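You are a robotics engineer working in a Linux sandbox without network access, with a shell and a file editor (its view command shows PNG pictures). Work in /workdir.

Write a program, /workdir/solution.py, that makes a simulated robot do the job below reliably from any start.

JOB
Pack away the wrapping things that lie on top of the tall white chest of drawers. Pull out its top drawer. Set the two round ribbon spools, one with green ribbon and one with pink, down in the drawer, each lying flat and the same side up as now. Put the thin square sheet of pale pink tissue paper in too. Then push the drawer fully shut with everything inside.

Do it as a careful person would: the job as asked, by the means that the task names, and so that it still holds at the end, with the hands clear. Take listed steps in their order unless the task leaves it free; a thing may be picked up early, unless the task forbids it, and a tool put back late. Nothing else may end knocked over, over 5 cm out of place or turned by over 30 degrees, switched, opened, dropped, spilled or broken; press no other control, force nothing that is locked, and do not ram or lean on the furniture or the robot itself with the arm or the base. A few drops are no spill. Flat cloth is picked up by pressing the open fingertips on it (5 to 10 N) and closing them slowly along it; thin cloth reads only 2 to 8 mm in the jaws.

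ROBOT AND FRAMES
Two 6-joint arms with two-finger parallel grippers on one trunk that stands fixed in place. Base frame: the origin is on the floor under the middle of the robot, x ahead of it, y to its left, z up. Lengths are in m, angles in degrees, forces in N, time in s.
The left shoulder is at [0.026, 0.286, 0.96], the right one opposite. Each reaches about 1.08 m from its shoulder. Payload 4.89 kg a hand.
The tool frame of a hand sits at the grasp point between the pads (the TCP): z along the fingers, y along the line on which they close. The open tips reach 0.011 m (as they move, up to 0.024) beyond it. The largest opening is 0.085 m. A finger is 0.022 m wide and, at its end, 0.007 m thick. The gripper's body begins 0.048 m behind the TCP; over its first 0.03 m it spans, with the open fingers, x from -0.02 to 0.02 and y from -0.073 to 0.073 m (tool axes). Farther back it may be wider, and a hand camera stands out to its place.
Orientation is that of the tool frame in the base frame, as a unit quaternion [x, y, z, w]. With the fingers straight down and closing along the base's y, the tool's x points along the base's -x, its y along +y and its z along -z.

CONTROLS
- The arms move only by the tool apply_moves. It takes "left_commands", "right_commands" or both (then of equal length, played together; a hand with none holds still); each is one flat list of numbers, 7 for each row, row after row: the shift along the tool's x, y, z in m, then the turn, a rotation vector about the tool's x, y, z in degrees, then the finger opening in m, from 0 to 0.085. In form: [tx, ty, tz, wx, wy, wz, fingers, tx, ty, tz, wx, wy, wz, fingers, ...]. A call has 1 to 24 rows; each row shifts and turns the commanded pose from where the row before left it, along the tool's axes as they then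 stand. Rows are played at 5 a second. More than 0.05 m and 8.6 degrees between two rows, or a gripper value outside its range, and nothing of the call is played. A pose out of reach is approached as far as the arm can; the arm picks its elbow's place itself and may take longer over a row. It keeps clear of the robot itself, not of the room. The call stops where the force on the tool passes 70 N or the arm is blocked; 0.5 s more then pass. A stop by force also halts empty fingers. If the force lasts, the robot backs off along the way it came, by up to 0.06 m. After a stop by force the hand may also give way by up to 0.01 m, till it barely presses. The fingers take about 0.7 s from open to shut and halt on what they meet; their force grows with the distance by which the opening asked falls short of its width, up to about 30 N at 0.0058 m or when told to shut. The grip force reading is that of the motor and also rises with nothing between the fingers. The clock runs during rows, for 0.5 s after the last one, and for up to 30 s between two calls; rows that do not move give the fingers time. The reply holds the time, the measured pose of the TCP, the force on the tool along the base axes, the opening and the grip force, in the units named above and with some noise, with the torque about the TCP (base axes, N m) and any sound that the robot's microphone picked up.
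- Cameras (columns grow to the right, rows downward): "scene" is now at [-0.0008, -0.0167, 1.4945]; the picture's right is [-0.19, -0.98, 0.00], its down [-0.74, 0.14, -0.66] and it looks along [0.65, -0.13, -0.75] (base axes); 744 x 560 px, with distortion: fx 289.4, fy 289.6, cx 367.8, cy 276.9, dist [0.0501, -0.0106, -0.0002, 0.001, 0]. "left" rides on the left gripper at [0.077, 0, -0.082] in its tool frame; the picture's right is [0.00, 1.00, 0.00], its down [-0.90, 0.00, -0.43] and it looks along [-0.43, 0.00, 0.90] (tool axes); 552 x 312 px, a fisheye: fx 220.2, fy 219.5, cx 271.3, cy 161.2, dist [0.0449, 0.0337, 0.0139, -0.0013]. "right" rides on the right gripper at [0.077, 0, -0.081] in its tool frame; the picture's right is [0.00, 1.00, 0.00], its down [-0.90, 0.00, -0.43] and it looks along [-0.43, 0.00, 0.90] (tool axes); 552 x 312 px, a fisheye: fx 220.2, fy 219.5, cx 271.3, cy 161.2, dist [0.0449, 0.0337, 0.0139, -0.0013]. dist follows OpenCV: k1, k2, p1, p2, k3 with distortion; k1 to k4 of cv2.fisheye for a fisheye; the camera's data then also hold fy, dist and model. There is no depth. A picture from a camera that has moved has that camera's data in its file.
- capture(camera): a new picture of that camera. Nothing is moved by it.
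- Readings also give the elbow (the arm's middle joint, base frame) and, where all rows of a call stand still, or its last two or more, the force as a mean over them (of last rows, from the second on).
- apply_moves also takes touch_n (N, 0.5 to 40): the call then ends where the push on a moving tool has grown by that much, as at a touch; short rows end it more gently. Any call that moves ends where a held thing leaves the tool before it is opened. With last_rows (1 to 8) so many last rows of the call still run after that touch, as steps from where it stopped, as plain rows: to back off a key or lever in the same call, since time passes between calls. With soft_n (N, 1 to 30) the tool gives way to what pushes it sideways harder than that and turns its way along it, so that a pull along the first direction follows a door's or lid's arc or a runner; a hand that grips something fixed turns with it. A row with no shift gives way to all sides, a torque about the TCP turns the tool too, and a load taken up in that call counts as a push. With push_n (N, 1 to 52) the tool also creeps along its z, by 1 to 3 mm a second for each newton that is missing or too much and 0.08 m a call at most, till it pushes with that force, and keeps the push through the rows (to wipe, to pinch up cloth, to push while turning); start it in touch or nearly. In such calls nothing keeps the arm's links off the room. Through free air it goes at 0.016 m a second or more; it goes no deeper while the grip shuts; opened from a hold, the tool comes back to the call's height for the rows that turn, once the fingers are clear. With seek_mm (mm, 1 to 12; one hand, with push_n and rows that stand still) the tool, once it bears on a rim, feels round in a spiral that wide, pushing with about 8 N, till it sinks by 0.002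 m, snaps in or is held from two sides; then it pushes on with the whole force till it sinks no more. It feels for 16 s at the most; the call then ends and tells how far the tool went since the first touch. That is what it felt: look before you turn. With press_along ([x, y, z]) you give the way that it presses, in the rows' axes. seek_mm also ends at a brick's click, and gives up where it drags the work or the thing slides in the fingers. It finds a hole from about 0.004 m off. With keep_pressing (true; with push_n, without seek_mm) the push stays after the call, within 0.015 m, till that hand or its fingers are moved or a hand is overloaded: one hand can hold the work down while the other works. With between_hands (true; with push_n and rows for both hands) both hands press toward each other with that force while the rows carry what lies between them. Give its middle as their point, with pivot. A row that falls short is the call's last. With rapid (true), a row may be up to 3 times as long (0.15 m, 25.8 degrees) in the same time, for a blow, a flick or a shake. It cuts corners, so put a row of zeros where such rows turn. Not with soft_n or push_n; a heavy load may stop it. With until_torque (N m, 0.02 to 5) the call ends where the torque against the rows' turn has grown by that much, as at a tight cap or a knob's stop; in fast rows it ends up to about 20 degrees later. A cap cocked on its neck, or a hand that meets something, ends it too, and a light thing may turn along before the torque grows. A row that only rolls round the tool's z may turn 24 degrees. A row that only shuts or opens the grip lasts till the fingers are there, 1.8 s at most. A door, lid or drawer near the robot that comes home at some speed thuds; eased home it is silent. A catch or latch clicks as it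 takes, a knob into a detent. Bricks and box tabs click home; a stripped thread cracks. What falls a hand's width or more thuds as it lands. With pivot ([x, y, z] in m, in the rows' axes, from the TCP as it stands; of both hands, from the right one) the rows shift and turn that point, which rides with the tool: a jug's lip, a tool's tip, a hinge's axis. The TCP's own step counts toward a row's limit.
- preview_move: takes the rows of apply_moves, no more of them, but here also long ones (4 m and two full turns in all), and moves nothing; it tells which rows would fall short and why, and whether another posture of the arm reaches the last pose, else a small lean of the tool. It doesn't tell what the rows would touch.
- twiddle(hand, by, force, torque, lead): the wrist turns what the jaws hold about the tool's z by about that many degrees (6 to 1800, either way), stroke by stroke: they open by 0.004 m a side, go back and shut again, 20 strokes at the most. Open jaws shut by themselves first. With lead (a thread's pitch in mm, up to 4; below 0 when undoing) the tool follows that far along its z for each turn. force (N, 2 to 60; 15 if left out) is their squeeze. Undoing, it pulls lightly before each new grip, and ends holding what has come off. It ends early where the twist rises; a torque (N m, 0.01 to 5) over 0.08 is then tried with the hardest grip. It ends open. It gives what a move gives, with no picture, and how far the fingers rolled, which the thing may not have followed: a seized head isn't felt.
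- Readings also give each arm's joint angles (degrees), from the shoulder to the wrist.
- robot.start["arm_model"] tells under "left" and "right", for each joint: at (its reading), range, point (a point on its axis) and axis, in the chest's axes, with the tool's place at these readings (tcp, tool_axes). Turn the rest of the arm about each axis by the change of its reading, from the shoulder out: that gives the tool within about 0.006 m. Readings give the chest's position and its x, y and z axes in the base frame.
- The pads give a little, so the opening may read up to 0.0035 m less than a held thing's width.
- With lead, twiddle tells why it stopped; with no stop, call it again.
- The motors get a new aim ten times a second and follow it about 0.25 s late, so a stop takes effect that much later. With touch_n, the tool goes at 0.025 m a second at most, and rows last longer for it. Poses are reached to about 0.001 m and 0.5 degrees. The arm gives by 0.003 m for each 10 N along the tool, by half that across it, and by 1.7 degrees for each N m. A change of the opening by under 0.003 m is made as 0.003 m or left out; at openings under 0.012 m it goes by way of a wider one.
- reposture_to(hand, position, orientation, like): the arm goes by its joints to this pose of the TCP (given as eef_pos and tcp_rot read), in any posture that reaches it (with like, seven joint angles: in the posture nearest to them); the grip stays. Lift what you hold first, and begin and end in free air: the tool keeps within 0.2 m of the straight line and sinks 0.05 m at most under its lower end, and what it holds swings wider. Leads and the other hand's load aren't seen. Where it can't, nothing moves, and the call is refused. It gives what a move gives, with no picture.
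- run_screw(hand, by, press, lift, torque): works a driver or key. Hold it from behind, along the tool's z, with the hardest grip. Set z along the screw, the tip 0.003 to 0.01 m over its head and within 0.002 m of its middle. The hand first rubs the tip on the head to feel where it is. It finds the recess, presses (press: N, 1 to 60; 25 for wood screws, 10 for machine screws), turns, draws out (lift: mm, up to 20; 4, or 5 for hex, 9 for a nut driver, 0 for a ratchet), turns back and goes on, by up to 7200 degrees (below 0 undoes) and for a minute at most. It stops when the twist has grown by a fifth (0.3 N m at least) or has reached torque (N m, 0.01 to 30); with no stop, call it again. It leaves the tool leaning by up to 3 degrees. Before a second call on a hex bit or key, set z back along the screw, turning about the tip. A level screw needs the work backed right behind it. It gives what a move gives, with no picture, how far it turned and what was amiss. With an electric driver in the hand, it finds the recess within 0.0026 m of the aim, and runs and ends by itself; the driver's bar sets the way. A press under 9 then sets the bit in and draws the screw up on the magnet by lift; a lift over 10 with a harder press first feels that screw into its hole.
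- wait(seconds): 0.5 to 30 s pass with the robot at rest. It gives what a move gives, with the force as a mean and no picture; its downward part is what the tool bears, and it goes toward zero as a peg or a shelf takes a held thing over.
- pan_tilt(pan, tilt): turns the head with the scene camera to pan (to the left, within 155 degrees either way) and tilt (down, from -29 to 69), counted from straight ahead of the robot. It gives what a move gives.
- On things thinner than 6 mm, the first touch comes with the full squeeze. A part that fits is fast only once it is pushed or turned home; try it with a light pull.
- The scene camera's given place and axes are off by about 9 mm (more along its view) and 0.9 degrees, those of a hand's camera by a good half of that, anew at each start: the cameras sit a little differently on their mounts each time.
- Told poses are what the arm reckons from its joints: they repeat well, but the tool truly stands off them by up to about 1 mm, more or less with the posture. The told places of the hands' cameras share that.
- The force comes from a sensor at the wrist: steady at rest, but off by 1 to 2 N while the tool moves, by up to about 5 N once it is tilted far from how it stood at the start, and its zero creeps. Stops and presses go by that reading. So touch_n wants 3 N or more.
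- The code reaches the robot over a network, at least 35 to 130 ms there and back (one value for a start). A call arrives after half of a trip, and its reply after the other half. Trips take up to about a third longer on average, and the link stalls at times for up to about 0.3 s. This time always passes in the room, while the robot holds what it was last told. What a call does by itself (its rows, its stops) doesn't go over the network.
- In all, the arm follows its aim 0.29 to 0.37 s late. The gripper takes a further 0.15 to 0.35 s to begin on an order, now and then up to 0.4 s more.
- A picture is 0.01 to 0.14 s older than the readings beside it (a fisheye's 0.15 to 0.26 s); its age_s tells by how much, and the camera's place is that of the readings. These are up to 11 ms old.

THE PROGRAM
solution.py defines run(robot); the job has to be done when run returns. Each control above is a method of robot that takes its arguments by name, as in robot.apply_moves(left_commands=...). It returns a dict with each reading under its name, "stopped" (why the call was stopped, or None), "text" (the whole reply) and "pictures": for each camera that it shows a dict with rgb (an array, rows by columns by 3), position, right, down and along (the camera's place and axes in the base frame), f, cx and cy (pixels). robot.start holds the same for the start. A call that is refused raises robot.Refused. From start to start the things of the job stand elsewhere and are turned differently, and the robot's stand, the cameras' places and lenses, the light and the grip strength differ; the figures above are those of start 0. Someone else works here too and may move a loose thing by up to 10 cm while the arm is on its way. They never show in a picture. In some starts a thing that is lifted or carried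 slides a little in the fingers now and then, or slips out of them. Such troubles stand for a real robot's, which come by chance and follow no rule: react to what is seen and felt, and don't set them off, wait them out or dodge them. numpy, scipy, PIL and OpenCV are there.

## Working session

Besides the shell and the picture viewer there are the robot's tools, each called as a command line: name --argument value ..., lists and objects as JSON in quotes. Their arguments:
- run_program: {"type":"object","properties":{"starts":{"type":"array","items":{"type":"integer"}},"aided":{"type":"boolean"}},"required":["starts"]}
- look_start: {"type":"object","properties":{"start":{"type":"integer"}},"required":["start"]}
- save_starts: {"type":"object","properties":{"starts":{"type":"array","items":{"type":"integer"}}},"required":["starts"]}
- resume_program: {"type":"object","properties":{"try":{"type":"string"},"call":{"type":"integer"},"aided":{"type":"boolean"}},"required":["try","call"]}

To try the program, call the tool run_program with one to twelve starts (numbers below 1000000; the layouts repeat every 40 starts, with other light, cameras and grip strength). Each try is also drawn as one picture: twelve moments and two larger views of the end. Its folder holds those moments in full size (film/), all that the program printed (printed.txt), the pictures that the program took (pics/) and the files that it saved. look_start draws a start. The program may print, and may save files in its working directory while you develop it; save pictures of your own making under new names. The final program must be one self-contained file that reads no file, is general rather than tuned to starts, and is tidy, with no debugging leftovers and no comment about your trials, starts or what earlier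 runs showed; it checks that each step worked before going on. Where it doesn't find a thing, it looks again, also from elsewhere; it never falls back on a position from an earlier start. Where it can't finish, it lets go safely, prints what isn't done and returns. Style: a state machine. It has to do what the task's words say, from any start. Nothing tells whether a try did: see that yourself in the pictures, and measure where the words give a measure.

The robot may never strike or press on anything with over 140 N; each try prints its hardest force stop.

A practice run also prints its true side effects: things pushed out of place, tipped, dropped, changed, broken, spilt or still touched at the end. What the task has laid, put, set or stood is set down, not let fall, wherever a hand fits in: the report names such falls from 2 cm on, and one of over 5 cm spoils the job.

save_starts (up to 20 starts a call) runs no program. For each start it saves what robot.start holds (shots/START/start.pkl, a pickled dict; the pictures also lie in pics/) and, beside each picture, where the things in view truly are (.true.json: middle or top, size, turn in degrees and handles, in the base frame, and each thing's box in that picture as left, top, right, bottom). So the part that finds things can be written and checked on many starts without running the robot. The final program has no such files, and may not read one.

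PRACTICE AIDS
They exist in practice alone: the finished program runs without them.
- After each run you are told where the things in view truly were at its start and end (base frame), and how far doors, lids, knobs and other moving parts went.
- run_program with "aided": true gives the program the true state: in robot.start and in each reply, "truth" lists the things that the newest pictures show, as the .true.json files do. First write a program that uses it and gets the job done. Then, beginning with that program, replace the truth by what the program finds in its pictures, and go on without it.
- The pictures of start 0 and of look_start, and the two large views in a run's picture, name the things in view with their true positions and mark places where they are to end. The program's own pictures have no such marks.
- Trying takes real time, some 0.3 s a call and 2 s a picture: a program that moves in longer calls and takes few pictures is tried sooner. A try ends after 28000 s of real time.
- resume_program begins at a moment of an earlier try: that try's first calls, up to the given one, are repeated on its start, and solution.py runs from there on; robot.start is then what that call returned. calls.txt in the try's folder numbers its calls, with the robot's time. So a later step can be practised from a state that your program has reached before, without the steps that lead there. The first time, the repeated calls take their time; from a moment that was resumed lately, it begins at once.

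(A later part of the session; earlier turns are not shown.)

run_program --starts '[80,81,82,83,84,85,86,87,88,89,90,91]'

```text
start 80: the program ran to its end; ended at 140 s after 72 calls; force stops 0; side effects: none; picture: runs/012_start80/film.png
truly, at the start (base frame, m): top craft chest drawer middle [0.853, -0.02, 0.81], slid to 0.0 (shut 0.0, open 0.343); spool of green ribbon middle [0.872, -0.163, 0.96], turned 19.0 degrees; spool of pink ribbon middle [0.981, -0.291, 0.96], turned 140.0 degrees; pink tissue paper middle [0.85, 0.12, 0.95], its own corners [[0.715, 0.233, 0.95], [0.736, -0.016, 0.95], [0.985, 0.006, 0.95], [0.964, 0.255, 0.95]], 100% lying open
truly, at the end (base frame, m): top craft chest drawer middle [0.853, -0.02, 0.81], slid to 0.0 (shut 0.0, open 0.343); spool of green ribbon middle [0.915, -0.293, 0.779], turned -79.0 degrees; pink tissue paper middle [0.929, 0.113, 0.784], its own corners [[0.935, 0.043, 0.772], [0.952, 0.087, 0.77], [0.971, 0.12, 0.773], [0.881, 0.156, 0.776]], 29% lying open
truly, parts that move: top craft chest drawer slides from 0 (shut) to 343 (open) mm: 0 at the start, 0 to 318.1 on the way, 0 at the end; second craft chest drawer slides from 0 (shut) to 343 (open) mm: 0 at the start, 0 to 0 on the way, 0 at the end
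Done.

start 81: the program ran to its end; ended at 133 s after 71 calls; force stops 0; side effects: none; picture: runs/012_start81/film.png
truly, at the start (base frame, m): top craft chest drawer middle [0.853, 0.08, 0.81], slid to 0.0 (shut 0.0, open 0.343); spool of green ribbon middle [0.867, -0.113, 0.96], turned -37.0 degrees; spool of pink ribbon middle [0.931, -0.237, 0.96], turned -172.0 degrees; pink tissue paper middle [0.85, 0.22, 0.95], its own corners [[0.715, 0.333, 0.95], [0.736, 0.084, 0.95], [0.985, 0.106, 0.95], [0.964, 0.355, 0.95]], 100% lying open
truly, at the end (base frame, m): top craft chest drawer middle [0.853, 0.08, 0.81], slid to 0.0 (shut 0.0, open 0.343); pink tissue paper middle [0.871, 0.216, 0.781], its own corners [[0.865, 0.078, 0.771], [0.931, 0.142, 0.78], [0.851, 0.337, 0.77], [0.813, 0.25, 0.77]], 40% lying open
truly, parts that move: top craft chest drawer slides from 0 (shut) to 343 (open) mm: 0 at the start, 0 to 318.6 on the way, 0 at the end; second craft chest drawer slides from 0 (shut) to 343 (open) mm: 0 at the start, 0 to 0 on the way, 0 at the end
CARRY_SPOOL ['heard: thud']
CARRY_SPOOL: the right arm was stopped: stopped in row 8 (right hand): the held thing left the tool; the commanded pose is now the measured one
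Done.

start 82: the program ran to its end; ended at 141 s after 73 calls; force stops 0; side effects: none; picture: runs/012_start82/film.png
truly, at the start (base frame, m): top craft chest drawer middle [0.903, 0.08, 0.81], slid to 0.0 (shut 0.0, open 0.343); spool of green ribbon middle [1.009, -0.151, 0.96], turned 120.0 degrees; spool of pink ribbon middle [0.888, 0.002, 0.96], turned 16.0 degrees; pink tissue paper middle [0.9, 0.22, 0.95], its own corners [[0.765, 0.334, 0.95], [0.786, 0.085, 0.95], [1.035, 0.106, 0.95], [1.014, 0.355, 0.95]], 100% lying open
truly, at the end (base frame, m): top craft chest drawer middle [0.903, 0.08, 0.81], slid to 0.0 (shut 0.0, open 0.343); pink tissue paper middle [0.947, 0.212, 0.78], its own corners [[0.861, 0.099, 0.777], [0.985, 0.139, 0.77], [1.02, 0.295, 0.774], [0.881, 0.269, 0.772]], 49% lying open
truly, parts that move: top craft chest drawer slides from 0 (shut) to 343 (open) mm: 0 at the start, 0 to 317.1 on the way, 0 at the end; second craft chest drawer slides from 0 (shut) to 343 (open) mm: 0 at the start, 0 to 0 on the way, 0 at the end
Done.

start 83: the program ran to its end; ended at 163 s after 85 calls; force stops 0; side effects: none; picture: runs/012_start83/film.png
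truly, at the start (base frame, m): top craft chest drawer middle [0.803, 0.03, 0.81], slid to 0.0 (shut 0.0, open 0.343); spool of green ribbon middle [0.765, -0.281, 0.96], turned -90.0 degrees; spool of pink ribbon middle [0.88, -0.057, 0.96], turned 26.0 degrees; pink tissue paper middle [0.8, 0.17, 0.95], its own corners [[0.665, 0.283, 0.95], [0.686, 0.034, 0.95], [0.935, 0.056, 0.95], [0.914, 0.305, 0.95]], 100% lying open
truly, at the end (base frame, m): top craft chest drawer middle [0.803, 0.03, 0.81], slid to 0.0 (shut 0.0, open 0.343); spool of green ribbon middle [0.862, -0.239, 0.779], turned 176.0 degrees; pink tissue paper middle [0.836, 0.163, 0.779], its own corners [[0.745, 0.042, 0.778], [0.886, 0.117, 0.77], [0.867, 0.31, 0.771], [0.779, 0.206, 0.772]], 60% lying open
truly, parts that move: top craft chest drawer slides from 0 (shut) to 343 (open) mm: 0 at the start, 0 to 316.9 on the way, 0 at the end; second craft chest drawer slides from 0 (shut) to 343 (open) mm: 0 at the start, 0 to 0 on the way, 0 at the end
CARRY_SPOOL: the right arm was stopped: stopped in row 5 (right hand): the held thing left the tool; the commanded pose is now the measured one
Done.

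start 84: the program ran to its end; ended at 141 s after 72 calls; force stops 0; side effects: none; picture: runs/012_start84/film.png
truly, at the start (base frame, m): top craft chest drawer middle [0.853, 0.03, 0.81], slid to 0.0 (shut 0.0, open 0.343); spool of green ribbon middle [0.903, -0.134, 0.96], turned 126.0 degrees; spool of pink ribbon middle [0.934, -0.307, 0.96], turned 26.0 degrees; pink tissue paper middle [0.85, 0.17, 0.95], its own corners [[0.715, 0.283, 0.95], [0.736, 0.034, 0.95], [0.985, 0.056, 0.95], [0.964, 0.305, 0.95]], 100% lying open
truly, at the end (base frame, m): top craft chest drawer middle [0.853, 0.03, 0.81], slid to 0.0 (shut 0.0, open 0.343); spool of green ribbon middle [0.916, -0.148, 0.779], turned 28.0 degrees; spool of pink ribbon middle [0.915, -0.244, 0.779], turned -61.0 degrees; pink tissue paper middle [0.891, 0.159, 0.781], its own corners [[0.861, 0.065, 0.773], [0.94, 0.111, 0.77], [0.957, 0.203, 0.77], [0.829, 0.228, 0.78]], 45% lying open
truly, parts that move: top craft chest drawer slides from 0 (shut) to 343 (open) mm: 0 at the start, 0 to 317 on the way, 0 at the end; second craft chest drawer slides from 0 (shut) to 343 (open) mm: 0 at the start, 0 to 0 on the way, 0 at the end
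Done.

start 85: the program ran to its end; ended at 141 s after 73 calls; force stops 0; side effects: none; picture: runs/012_start85/film.png
truly, at the start (base frame, m): top craft chest drawer middle [0.903, -0.02, 0.81], slid to 0.0 (shut 0.0, open 0.343); spool of green ribbon middle [0.849, -0.368, 0.96], turned -38.0 degrees; spool of pink ribbon middle [0.986, -0.337, 0.96], turned 105.0 degrees; pink tissue paper middle [0.9, 0.12, 0.95], its own corners [[0.765, 0.233, 0.95], [0.786, -0.016, 0.95], [1.035, 0.006, 0.95], [1.014, 0.255, 0.95]], 100% lying open
truly, at the end (base frame, m): top craft chest drawer middle [0.903, -0.02, 0.81], slid to 0.0 (shut 0.0, open 0.343); spool of green ribbon middle [0.966, -0.291, 0.779], turned -122.0 degrees; spool of pink ribbon middle [0.966, -0.196, 0.779], turned 21.0 degrees; pink tissue paper middle [0.94, 0.113, 0.781], its own corners [[0.945, -0.016, 0.77], [0.956, 0.081, 0.77], [0.99, 0.185, 0.774], [0.875, 0.162, 0.77]], 42% lying open
truly, parts that move: top craft chest drawer slides from 0 (shut) to 343 (open) mm: 0 at the start, 0 to 318.4 on the way, 0 at the end; second craft chest drawer slides from 0 (shut) to 343 (open) mm: 0 at the start, 0 to 0 on the way, 0 at the end
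Done.

start 86: the program ran to its end; ended at 145 s after 73 calls; force stops 0; side effects: none; picture: runs/012_start86/film.png
truly, at the start (base frame, m): top craft chest drawer middle [0.903, -0.02, 0.81], slid to 0.0 (shut 0.0, open 0.343); spool of green ribbon middle [0.969, -0.149, 0.96], turned 16.0 degrees; spool of pink ribbon middle [0.919, -0.35, 0.96], turned 126.0 degrees; pink tissue paper middle [0.9, 0.12, 0.95], its own corners [[0.765, 0.233, 0.95], [0.786, -0.016, 0.95], [1.035, 0.006, 0.95], [1.014, 0.255, 0.95]], 100% lying open
truly, at the end (base frame, m): top craft chest drawer middle [0.903, -0.02, 0.81], slid to 0.0 (shut 0.0, open 0.343); spool of green ribbon middle [0.965, -0.196, 0.779], turned -81.0 degrees; pink tissue paper middle [0.937, 0.116, 0.782], its own corners [[0.979, 0.0, 0.77], [0.965, 0.064, 0.77], [0.931, 0.244, 0.775], [0.917, 0.122, 0.77]], 34% lying open
truly, parts that move: top craft chest drawer slides from 0 (shut) to 343 (open) mm: 0 at the start, 0 to 317.4 on the way, 0 at the end; second craft chest drawer slides from 0 (shut) to 343 (open) mm: 0 at the start, 0 to 0 on the way, 0 at the end
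Done.

start 87: the program ran to its end; ended at 146 s after 72 calls; force stops 0; side effects: none; picture: runs/012_start87/film.png
truly, at the start (base frame, m): top craft chest drawer middle [0.853, 0.08, 0.81], slid to 0.0 (shut 0.0, open 0.343); spool of green ribbon middle [0.786, 0.019, 0.96], turned -10.0 degrees; spool of pink ribbon middle [0.93, -0.1, 0.96], turned 165.0 degrees; pink tissue paper middle [0.85, 0.22, 0.95], its own corners [[0.715, 0.334, 0.95], [0.736, 0.085, 0.95], [0.985, 0.106, 0.95], [0.964, 0.355, 0.95]], 100% lying open
truly, at the end (base frame, m): top craft chest drawer middle [0.853, 0.08, 0.81], slid to -0.0 (shut 0.0, open 0.343); spool of green ribbon middle [0.915, -0.192, 0.779], turned -121.0 degrees; pink tissue paper middle [0.898, 0.216, 0.782], its own corners [[0.828, 0.135, 0.777], [0.938, 0.165, 0.77], [0.942, 0.254, 0.781], [0.825, 0.272, 0.781]], 40% lying open
truly, parts that move: top craft chest drawer slides from 0 (shut) to 343 (open) mm: 0 at the start, 0 to 317.4 on the way, -0 at the end; second craft chest drawer slides from 0 (shut) to 343 (open) mm: 0 at the start, 0 to 0 on the way, 0 at the end
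Done.

start 88: the program ran to its end; ended at 147 s after 72 calls; force stops 0; side effects: none; picture: runs/012_start88/film.png
truly, at the start (base frame, m): top craft chest drawer middle [0.803, 0.03, 0.81], slid to 0.0 (shut 0.0, open 0.343); spool of green ribbon middle [0.826, -0.034, 0.96], turned 101.0 degrees; spool of pink ribbon middle [0.746, -0.316, 0.96], turned -117.0 degrees; pink tissue paper middle [0.8, 0.17, 0.95], its own corners [[0.665, 0.284, 0.95], [0.686, 0.035, 0.95], [0.935, 0.056, 0.95], [0.914, 0.305, 0.95]], 100% lying open
truly, at the end (base frame, m): top craft chest drawer middle [0.803, 0.03, 0.81], slid to 0.0 (shut 0.0, open 0.343); spool of pink ribbon middle [0.865, -0.24, 0.779], turned 155.0 degrees; pink tissue paper middle [0.835, 0.168, 0.78], its own corners [[0.739, 0.053, 0.77], [0.901, 0.126, 0.774], [0.87, 0.26, 0.778], [0.781, 0.214, 0.775]], 56% lying open
truly, parts that move: top craft chest drawer slides from 0 (shut) to 343 (open) mm: 0 at the start, 0 to 317.5 on the way, 0 at the end; second craft chest drawer slides from 0 (shut) to 343 (open) mm: 0 at the start, 0 to 0 on the way, 0 at the end
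Done.

start 89: the program ran to its end; ended at 160 s after 86 calls; force stops 0; side effects: none; picture: runs/012_start89/film.png
truly, at the start (base frame, m): top craft chest drawer middle [0.903, 0.03, 0.81], slid to 0.0 (shut 0.0, open 0.343); spool of green ribbon middle [1.007, -0.239, 0.96], turned -52.0 degrees; spool of pink ribbon middle [0.914, -0.017, 0.96], turned 0.0 degrees; pink tissue paper middle [0.9, 0.17, 0.95], its own corners [[0.765, 0.284, 0.95], [0.786, 0.035, 0.95], [1.035, 0.056, 0.95], [1.014, 0.305, 0.95]], 100% lying open
truly, at the end (base frame, m): top craft chest drawer middle [0.903, 0.03, 0.81], slid to 0.0 (shut 0.0, open 0.343); pink tissue paper middle [0.932, 0.157, 0.779], its own corners [[0.91, 0.019, 0.77], [0.938, 0.109, 0.77], [1.017, 0.208, 0.78], [0.879, 0.215, 0.77]], 48% lying open
truly, parts that move: top craft chest drawer slides from 0 (shut) to 343 (open) mm: 0 at the start, 0 to 318.6 on the way, 0 at the end; second craft chest drawer slides from 0 (shut) to 343 (open) mm: 0 at the start, 0 to 0 on the way, 0 at the end
CARRY_SPOOL: the right arm was stopped: stopped in row 18 (right hand): the held thing left the tool; the commanded pose is now the measured one
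Done.

start 90: the program ran to its end; ended at 139 s after 72 calls; force stops 0; side effects: none; picture: runs/012_start90/film.png
truly, at the start (base frame, m): top craft chest drawer middle [0.803, 0.03, 0.81], slid to 0.0 (shut 0.0, open 0.343); spool of green ribbon middle [0.77, -0.278, 0.96], turned 24.0 degrees; spool of pink ribbon middle [0.832, -0.183, 0.96], turned 161.0 degrees; pink tissue paper middle [0.8, 0.17, 0.95], its own corners [[0.665, 0.283, 0.95], [0.686, 0.034, 0.95], [0.935, 0.056, 0.95], [0.914, 0.305, 0.95]], 100% lying open
truly, at the end (base frame, m): top craft chest drawer middle [0.803, 0.03, 0.81], slid to -0.0 (shut 0.0, open 0.343); spool of green ribbon middle [0.865, -0.239, 0.779], turned -67.0 degrees; spool of pink ribbon middle [0.865, -0.145, 0.779], turned 64.0 degrees; pink tissue paper middle [0.828, 0.167, 0.78], its own corners [[0.861, 0.076, 0.77], [0.827, 0.094, 0.778], [0.902, 0.232, 0.77], [0.789, 0.237, 0.77]], 32% lying open
truly, parts that move: top craft chest drawer slides from 0 (shut) to 343 (open) mm: 0 at the start, 0 to 317.2 on the way, -0 at the end; second craft chest drawer slides from 0 (shut) to 343 (open) mm: 0 at the start, 0 to 0 on the way, 0 at the end
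Done.

start 91: the program ran to its end; ended at 141 s after 72 calls; force stops 0; side effects: none; picture: runs/012_start91/film.png
truly, at the start (base frame, m): top craft chest drawer middle [0.853, 0.08, 0.81], slid to 0.0 (shut 0.0, open 0.343); spool of green ribbon middle [0.953, -0.021, 0.96], turned 28.0 degrees; spool of pink ribbon middle [0.828, -0.218, 0.96], turned 130.0 degrees; pink tissue paper middle [0.85, 0.22, 0.95], its own corners [[0.715, 0.333, 0.95], [0.736, 0.084, 0.95], [0.985, 0.106, 0.95], [0.964, 0.355, 0.95]], 100% lying open
truly, at the end (base frame, m): top craft chest drawer middle [0.853, 0.08, 0.81], slid to 0.0 (shut 0.0, open 0.343); spool of pink ribbon middle [0.913, -0.19, 0.779], turned 35.0 degrees; pink tissue paper middle [0.892, 0.217, 0.78], its own corners [[0.845, 0.107, 0.771], [0.937, 0.167, 0.77], [0.926, 0.269, 0.771], [0.819, 0.248, 0.78]], 42% lying open
truly, parts that move: top craft chest drawer slides from 0 (shut) to 343 (open) mm: 0 at the start, 0 to 316.8 on the way, 0 at the end; second craft chest drawer slides from 0 (shut) to 343 (open) mm: 0 at the start, 0 to 0 on the way, 0 at the end
Done.
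```

```bash
cd /workdir; ls; wc dev/main.py; sed -n 1,330p dev/main.py
```

```text
dev
pics
runs
shots
solution.py
start0
view
  872  3899 36048 dev/main.py
"""Packs two ribbon spools and a sheet of tissue paper into the top drawer of a chest.

Places are in the chest's frame: x runs into the chest from the face of the shut drawer,
y to the left from its middle, z up from the floor. Lengths are in m, angles in degrees.
"""
import copy
from collections import Counter
from dataclasses import dataclass
from enum import Enum, auto

import cv2
import numpy as np
from scipy.optimize import least_squares
from scipy.spatial.transform import Rotation

X, Y, Z = np.eye(3)

# The furniture and the things.
TOP_Z, SLAB = 0.95, 0.018
TOP_FRONT, TOP_BACK, TOP_HALF = -0.012, 0.438, 0.399
FACE_HALF, FACE_LOW = 0.384, 0.083
FLOOR_Z, FLOOR_HALF, PANEL = 0.769, 0.343, 0.03
KNOB, KNOB_RADIUS = np.array([-0.024, -0.201, 0.831]), 0.0168
CABINET_FRONT = 0.215
SPOOL_RADIUS, SPOOL_HEIGHT, FLANGE = 0.032, 0.02, 0.001
PINK = 0.045

# The robot; ARM_BASE and PARK are in its base frame.
ARM_BASE = {"left": (0.06, 0.42, 0.96), "right": (0.06, -0.42, 0.96)}
PARK = {"left": (0.40, 0.40, 1.22), "right": (0.40, -0.36, 1.22)}
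OPEN, MAX_ROWS = 0.085, 24
PAD_HALF, PAD_GAP, PAD_TIP = 0.0098, 0.0428, 0.0081
SHUT_TIP = np.array([0.011, 0.0, 0.024])
WRIST_LENGTH, WRIST_RADIUS = 0.30, 0.04

# The plan.
HEAD_POSES = ((2, 45), (-8, 40), (12, 50), (-20, 45), (24, 45))
CLEAR_Z = 1.05
PULL = 0.32
FACE_TOUCH_X = -0.0153
SPOOL_GRASP_HEIGHT, SPOOL_SQUEEZE = 0.0215, 0.056
SPOOL_PLACES = [np.array([-0.11, y, FLOOR_Z]) for y in (-0.27, -0.175, -0.08, 0.015)]
TISSUE_PLACE = np.array([-0.14, 0.13, FLOOR_Z])
GRID_STEP = 0.004
MAX_VISITS = 12


# Geometry

class Frame:
    """A rigid placement: maps its own coordinates to those of its parent."""

    def __init__(self, origin=(0, 0, 0), rotation=Rotation.identity()):
        self.origin, self.rotation = np.array(origin, float), rotation

    def __call__(self, points):
        return np.asarray(points, float) @ self.rotation.as_matrix().T + self.origin

    def __mul__(self, other):
        return Frame(self(other.origin), self.rotation * other.rotation)

    def inverse(self):
        back = self.rotation.inv()
        return Frame(-back.apply(self.origin), back)

    def shifted(self, shift):
        return Frame(self.origin + shift, self.rotation)

    def backed(self, distance):
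        return Frame(self(-distance * Z), self.rotation)

    def at_depth(self, x):
        return self.shifted((x - self.origin[0]) * X)

    def at_height(self, z):
        return self.shifted((z - self.origin[2]) * Z)


def turn(axis, degrees):
    return Rotation.from_rotvec(axis * degrees, degrees=True)


def pointing(tilt=0, azimuth=0):
    """A hand's orientation: fingers down, then raised by the tilt toward the azimuth."""
    return turn(Z, azimuth) * turn(Y, 180 - tilt)


def grid(*axes):
    return np.stack(np.meshgrid(*axes, indexing="ij"), -1).astype(float)


def level(front, back, half, z):
    """A grid of points on a level rectangle across the chest."""
    return grid(np.arange(front, back, GRID_STEP), np.arange(-half, half, GRID_STEP), [z])[:, :, 0]


def unit(vectors):
    return vectors / (np.linalg.norm(vectors, axis=-1, keepdims=True) + 1e-12)


def apart(a, b):
    return float(np.linalg.norm((a - b)[:2]))


def merged(feet, more):
    """These spools' feet, and those of the others that are not among them yet."""
    return feet + [foot for foot in more if all(apart(foot, known) > SPOOL_RADIUS for known in feet)]


# Vision

class View:
    """A picture, as logarithms of its colours, and the placement of its camera."""

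    def __init__(self, picture):
        axes = np.array([picture["right"], picture["down"], picture["along"]], float)
        self.camera = Frame(picture["position"], Rotation.from_matrix(axes.T))
        self.focal = np.array([picture["f"], picture.get("fy", picture["f"])])
        self.centre = np.array([picture["cx"], picture["cy"]])
        self.dist = np.asarray(picture["dist"], float)
        self.fisheye = picture.get("model") == "fisheye"
        rgb = np.asarray(picture["rgb"], np.float32)[..., :3]
        self.colour = np.log(cv2.GaussianBlur(rgb, (0, 0), 0.7) + 4.0)
        self.light = np.ascontiguousarray(self.colour[..., 1])

    def placed(self, camera):
        other = copy.copy(self)
        other.camera = camera
        return other

    def pixels(self, points):
        q = self.camera.inverse()(points)
        k = self.dist
        if self.fisheye:
            r = np.hypot(q[..., 0], q[..., 1]) + 1e-12
            a = np.arctan2(r, q[..., 2])
            bent = a * np.polyval([k[3], k[2], k[1], k[0], 1.0], a * a)
            flat = q[..., :2] * (bent / r)[..., None]
        else:
            flat = np.clip(q[..., :2] / np.maximum(q[..., 2:], 1e-3), -2.0, 2.0)
            r2 = (flat ** 2).sum(-1, keepdims=True)
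            skew = np.array([k[3], k[2]])
            gain = np.polyval([k[4], k[1], k[0], 1.0], r2) + 2 * (flat @ skew)[..., None]
            flat = flat * gain + r2 * skew
        return flat * self.focal + self.centre

    def light_at(self, points):
        return sample(self.light, self.pixels(points))

    def colour_at(self, points):
        return sample(self.colour, self.pixels(points))


def sample(image, pixels):
    """The image's values at these pixels; NaN outside the picture."""
    flat = np.asarray(pixels, np.float32).reshape(-1, 2)
    rows = np.resize(flat, (-(-len(flat) // 1024), 1024, 2))
    values = cv2.remap(image, rows, None, cv2.INTER_LINEAR, borderValue=(np.nan,) * 4)
    values = values.reshape((-1,) + image.shape[2:])[:len(flat)]
    return values.reshape(pixels.shape[:-1] + image.shape[2:])


@dataclass
class Edges:
    """Points on edges, with the edge's direction and a direction to its darker side."""
    points: np.ndarray
    along: np.ndarray
    darker: np.ndarray

    @staticmethod
    def straight(segments):
        parts = [(np.linspace(a, b, n), np.tile(unit(np.subtract(b, a)), (n, 1)), np.tile(side, (n, 1)))
                 for a, b, n, side in segments]
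        return Edges(*(np.concatenate(column) for column in zip(*parts)))


def fit_edges(view, edges, pixels_of, start, guess, spread, reaches, least_step=0.02):
    """Adjusts the parameters of pixels_of(parameters, points) till the edges lie on the picture's.

    Returns the parameters and the share of the edge points that found their edge.
    """
    now = np.asarray(start, float)
    for reach in reaches:
        at = pixels_of(now, edges.points)
        along = unit(pixels_of(now, edges.points + 1e-3 * edges.along) - at)
        normal = np.stack([-along[:, 1], along[:, 0]], -1)
        darker = pixels_of(now, edges.points + 1e-3 * edges.darker) - at
        normal *= np.sign((normal * darker).sum(-1, keepdims=True))
        offsets = np.arange(-reach - 0.75, reach + 0.76, 0.25)
        across = at[:, None] + offsets[:, None] * normal[:, None]
        profile = np.exp(sum(sample(view.light, across + s * along[:, None]) for s in (-1, 0, 1)) / 3)
        drop = np.nan_to_num((profile[:, :-6] - profile[:, 6:]) / profile.mean(1, keepdims=True))
        best = drop.argmax(1)
        seen = (drop.max(1) > least_step) & (best > 0) & (best < drop.shape[1] - 1)
        if seen.sum() < 8:
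            return now, 0.0
        found = at + offsets[3:-3][best, None] * normal

        def gaps(parameters):
            return ((pixels_of(parameters, edges.points) - found) * normal).sum(-1)[seen]

        weight = np.ones(seen.sum())
        for _ in range(3):
            now = least_squares(lambda p: np.r_[weight * gaps(p), (p - guess) / spread], now,
                                x_scale=spread, method="lm").x
            weight = 1 / np.sqrt(1 + (gaps(now) / (0.25 * reach)) ** 2)
    return now, float((np.abs(gaps(now)) < 1.2).sum() / len(seen))


def chest_edges(with_slab):
    """The shut chest's outline, and the two close-set front edges of its top slab."""
    front, back, half, top = TOP_FRONT, TOP_BACK, TOP_HALF, TOP_Z
    outline = [
        ((back, half - 0.02, top), (back, 0.02 - half, top), 24, X),
        ((front + 0.02, half, top), (back - 0.02, half, top), 16, Y),
        ((front + 0.02, -half, top), (back - 0.02, -half, top), 16, -Y),
        ((0, FACE_HALF, top - 0.06), (0, FACE_HALF, FACE_LOW + 0.03), 20, Y),
        ((0, -FACE_HALF, top - 0.06), (0, -FACE_HALF, FACE_LOW + 0.03), 20, -Y),
        ((0, FACE_HALF - 0.04, FACE_LOW), (0, 0.04 - FACE_HALF, FACE_LOW), 20, -Z)]
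    slab = [((front, half - 0.03, z), (front, 0.03 - half, z), 24, -Z) for z in (top, top - SLAB)]
    return Edges.straight(outline + slab if with_slab else outline)


def find_chest(view):
    """The chest in the base frame and the camera in the chest's frame; None if not seen."""
    outline = chest_edges(False)
    places = grid(np.arange(0.45, 1.05, 0.015), np.arange(-0.4, 0.41, 0.015), [0]).reshape(-1, 1, 3)
    margin = 0.02 * outline.darker[::2]
    candidates = []
    for yaw in range(-21, 22, 3):
        inner, outer = (view.light_at(places + turn(Z, yaw).apply(outline.points[::2] + s * margin))
                        for s in (-1, 1))
        score = np.clip(np.nan_to_num(inner - outer), -0.2, 0.2).mean(1)
        candidates.append((score.max(), *places[score.argmax(), 0, :2], yaw))

    def frames(p):
        chest = Frame([p[0], p[1], 0], turn(Z, p[2]))
        mount = Frame(p[3:6], Rotation.from_rotvec(p[6:], degrees=True))
        return chest, chest.inverse() * view.camera * mount

    def pixels_of(p, points):
        return view.placed(frames(p)[1]).pixels(points)

    def fit(candidate):
        guess = np.r_[candidate[1:], np.zeros(6)]
        spread = np.array([0.1, 0.1, 10, 0.005, 0.005, 0.008, 0.6, 0.6, 0.6])
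        rough, _ = fit_edges(view, outline, pixels_of, guess, guess, spread, (8, 4, 2.5))
        return fit_edges(view, chest_edges(True), pixels_of, rough, guess, spread, (2, 2))

    best, share = max(map(fit, sorted(candidates, reverse=True)[:3]), key=lambda result: result[1])
    return frames(best) if share > 0.8 else None


def find_mount(view):
    """A hand camera's offset from its told place, from the open fingertips; None if they are not clear.

    The view is given in the tool's frame.
    """
    segments = []
    for side in (1, -1):
        y = side * PAD_GAP
        segments += [
            ((PAD_HALF, y + side * 0.0015, PAD_TIP), (PAD_HALF, y + side * 0.0055, PAD_TIP), 8, -Z),
            ((PAD_HALF - 0.002, y, PAD_TIP), (0.002 - PAD_HALF, y, PAD_TIP), 12, side * Y),
            ((-PAD_HALF, y, PAD_TIP - 0.002), (-PAD_HALF, y, PAD_TIP - 0.028), 16, side * Y)]
    edges = Edges.straight(segments)
    shifts = grid(*[np.arange(-0.015, 0.0151, 0.001)] * 3).reshape(-1, 1, 3)
    behind, finger = (view.light_at(edges.points[::2] + s * 0.0012 * edges.darker[::2] - shifts)
                      for s in (-1, 1))
    best = shifts[np.clip(np.nan_to_num(behind - finger), -0.5, 0.5).mean(1).argmax(), 0]

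    def mount(p):
        return Frame(p[:3], Rotation.from_rotvec(p[3:], degrees=True))

    def pixels_of(p, points):
        return view.placed(view.camera * mount(p)).pixels(points)

    start = np.r_[view.camera.rotation.inv().apply(best), 0, 0, 0]
    spread = np.array([0.004, 0.004, 0.004, 0.3, 0.3, 0.3])
    fitted, share = fit_edges(view, edges, pixels_of, start, np.zeros(6), spread, (4, 2.5, 2), 0.15)
    return mount(fitted) if share > 0.8 else None


def find_knob(view, expected):
    """The knob's head, a round and shiny patch, near the expected place; None if not seen."""
    angles = np.linspace(0, 2 * np.pi, 32, endpoint=False)
    ring = KNOB_RADIUS * np.stack([0 * angles, np.cos(angles), np.sin(angles)], -1)
    slope = np.hypot(cv2.Sobel(view.light, -1, 1, 0), cv2.Sobel(view.light, -1, 0, 1)) / 8
    busy = np.minimum(slope, 0.08)
    far = grid(np.arange(-0.06, 0.05, 0.002), np.arange(-0.05, 0.05, 0.002), [0])
    places = expected + far.reshape(-1, 1, 3)
    inner = sample(busy, view.pixels(places + np.r_[0.85 * ring, 0.55 * ring[::2], 0.25 * ring[::4]]))
    outer = sample(busy, view.pixels(places + 1.3 * ring))
    shine = np.nan_to_num(inner.mean(1) - outer.mean(1))
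    if shine.max() < 0.012:
        return None
    near = grid(np.arange(-0.02, 0.03, 0.001), np.arange(-0.01, 0.01, 0.0005), [0])
    places = places[shine.argmax()] + near.reshape(-1, 1, 3)
    colours = np.stack([view.colour_at(places + k * ring) for k in (0.9, 1.08, 1.26)])
    at_rim, beyond = np.minimum(np.abs(np.diff(colours, axis=0)).mean(-1), 0.15)
    return places[np.nan_to_num((at_rim - beyond).mean(1)).argmax(), 0]


def near_rim(view, centres, angles):
    """Level unit vectors from each centre, at these angles from the way to the camera."""
    to_camera = view.camera.origin - centres
    bearing = np.arctan2(to_camera[..., 1], to_camera[..., 0])[..., None] + np.radians(angles)
    return np.stack([np.cos(bearing), np.sin(bearing), 0 * bearing], -1)


def find_spools(view, places):
    """The feet of the spools that lie pale side up at these places: each shows its ribbon as a dark arc."""
    feet = places.reshape(-1, 3)
    rim = feet[:, None] + SPOOL_RADIUS * near_rim(view, feet, np.linspace(-60, 60, 7))
    ground, ribbon, flange = (view.light_at(rim + h * SPOOL_HEIGHT * Z) for h in (-0.45, 0.55, 1.45))
    darkness = np.clip(np.nan_to_num(np.minimum(ground, flange) - ribbon, nan=-1.0), -0.3, 1.0)
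    score = np.sort(darkness, -1)[:, 1:5].mean(-1)
    found = []
    for _ in range(6):
        if score.max() < 0.15:
            break
        rough = feet[score.argmax()]
        score[np.linalg.norm(feet - rough, axis=-1) < 0.6 * SPOOL_RADIUS] = 0
        found = merged(found, fit_spool(view, rough))
    return found


def fit_spool(view, foot, least_share=0.7):
    """A list of this one foot, refined on the near arcs of the spool's flanges; empty if they don't fit."""
    out = near_rim(view, foot, np.linspace(-72, 72, 25))
```

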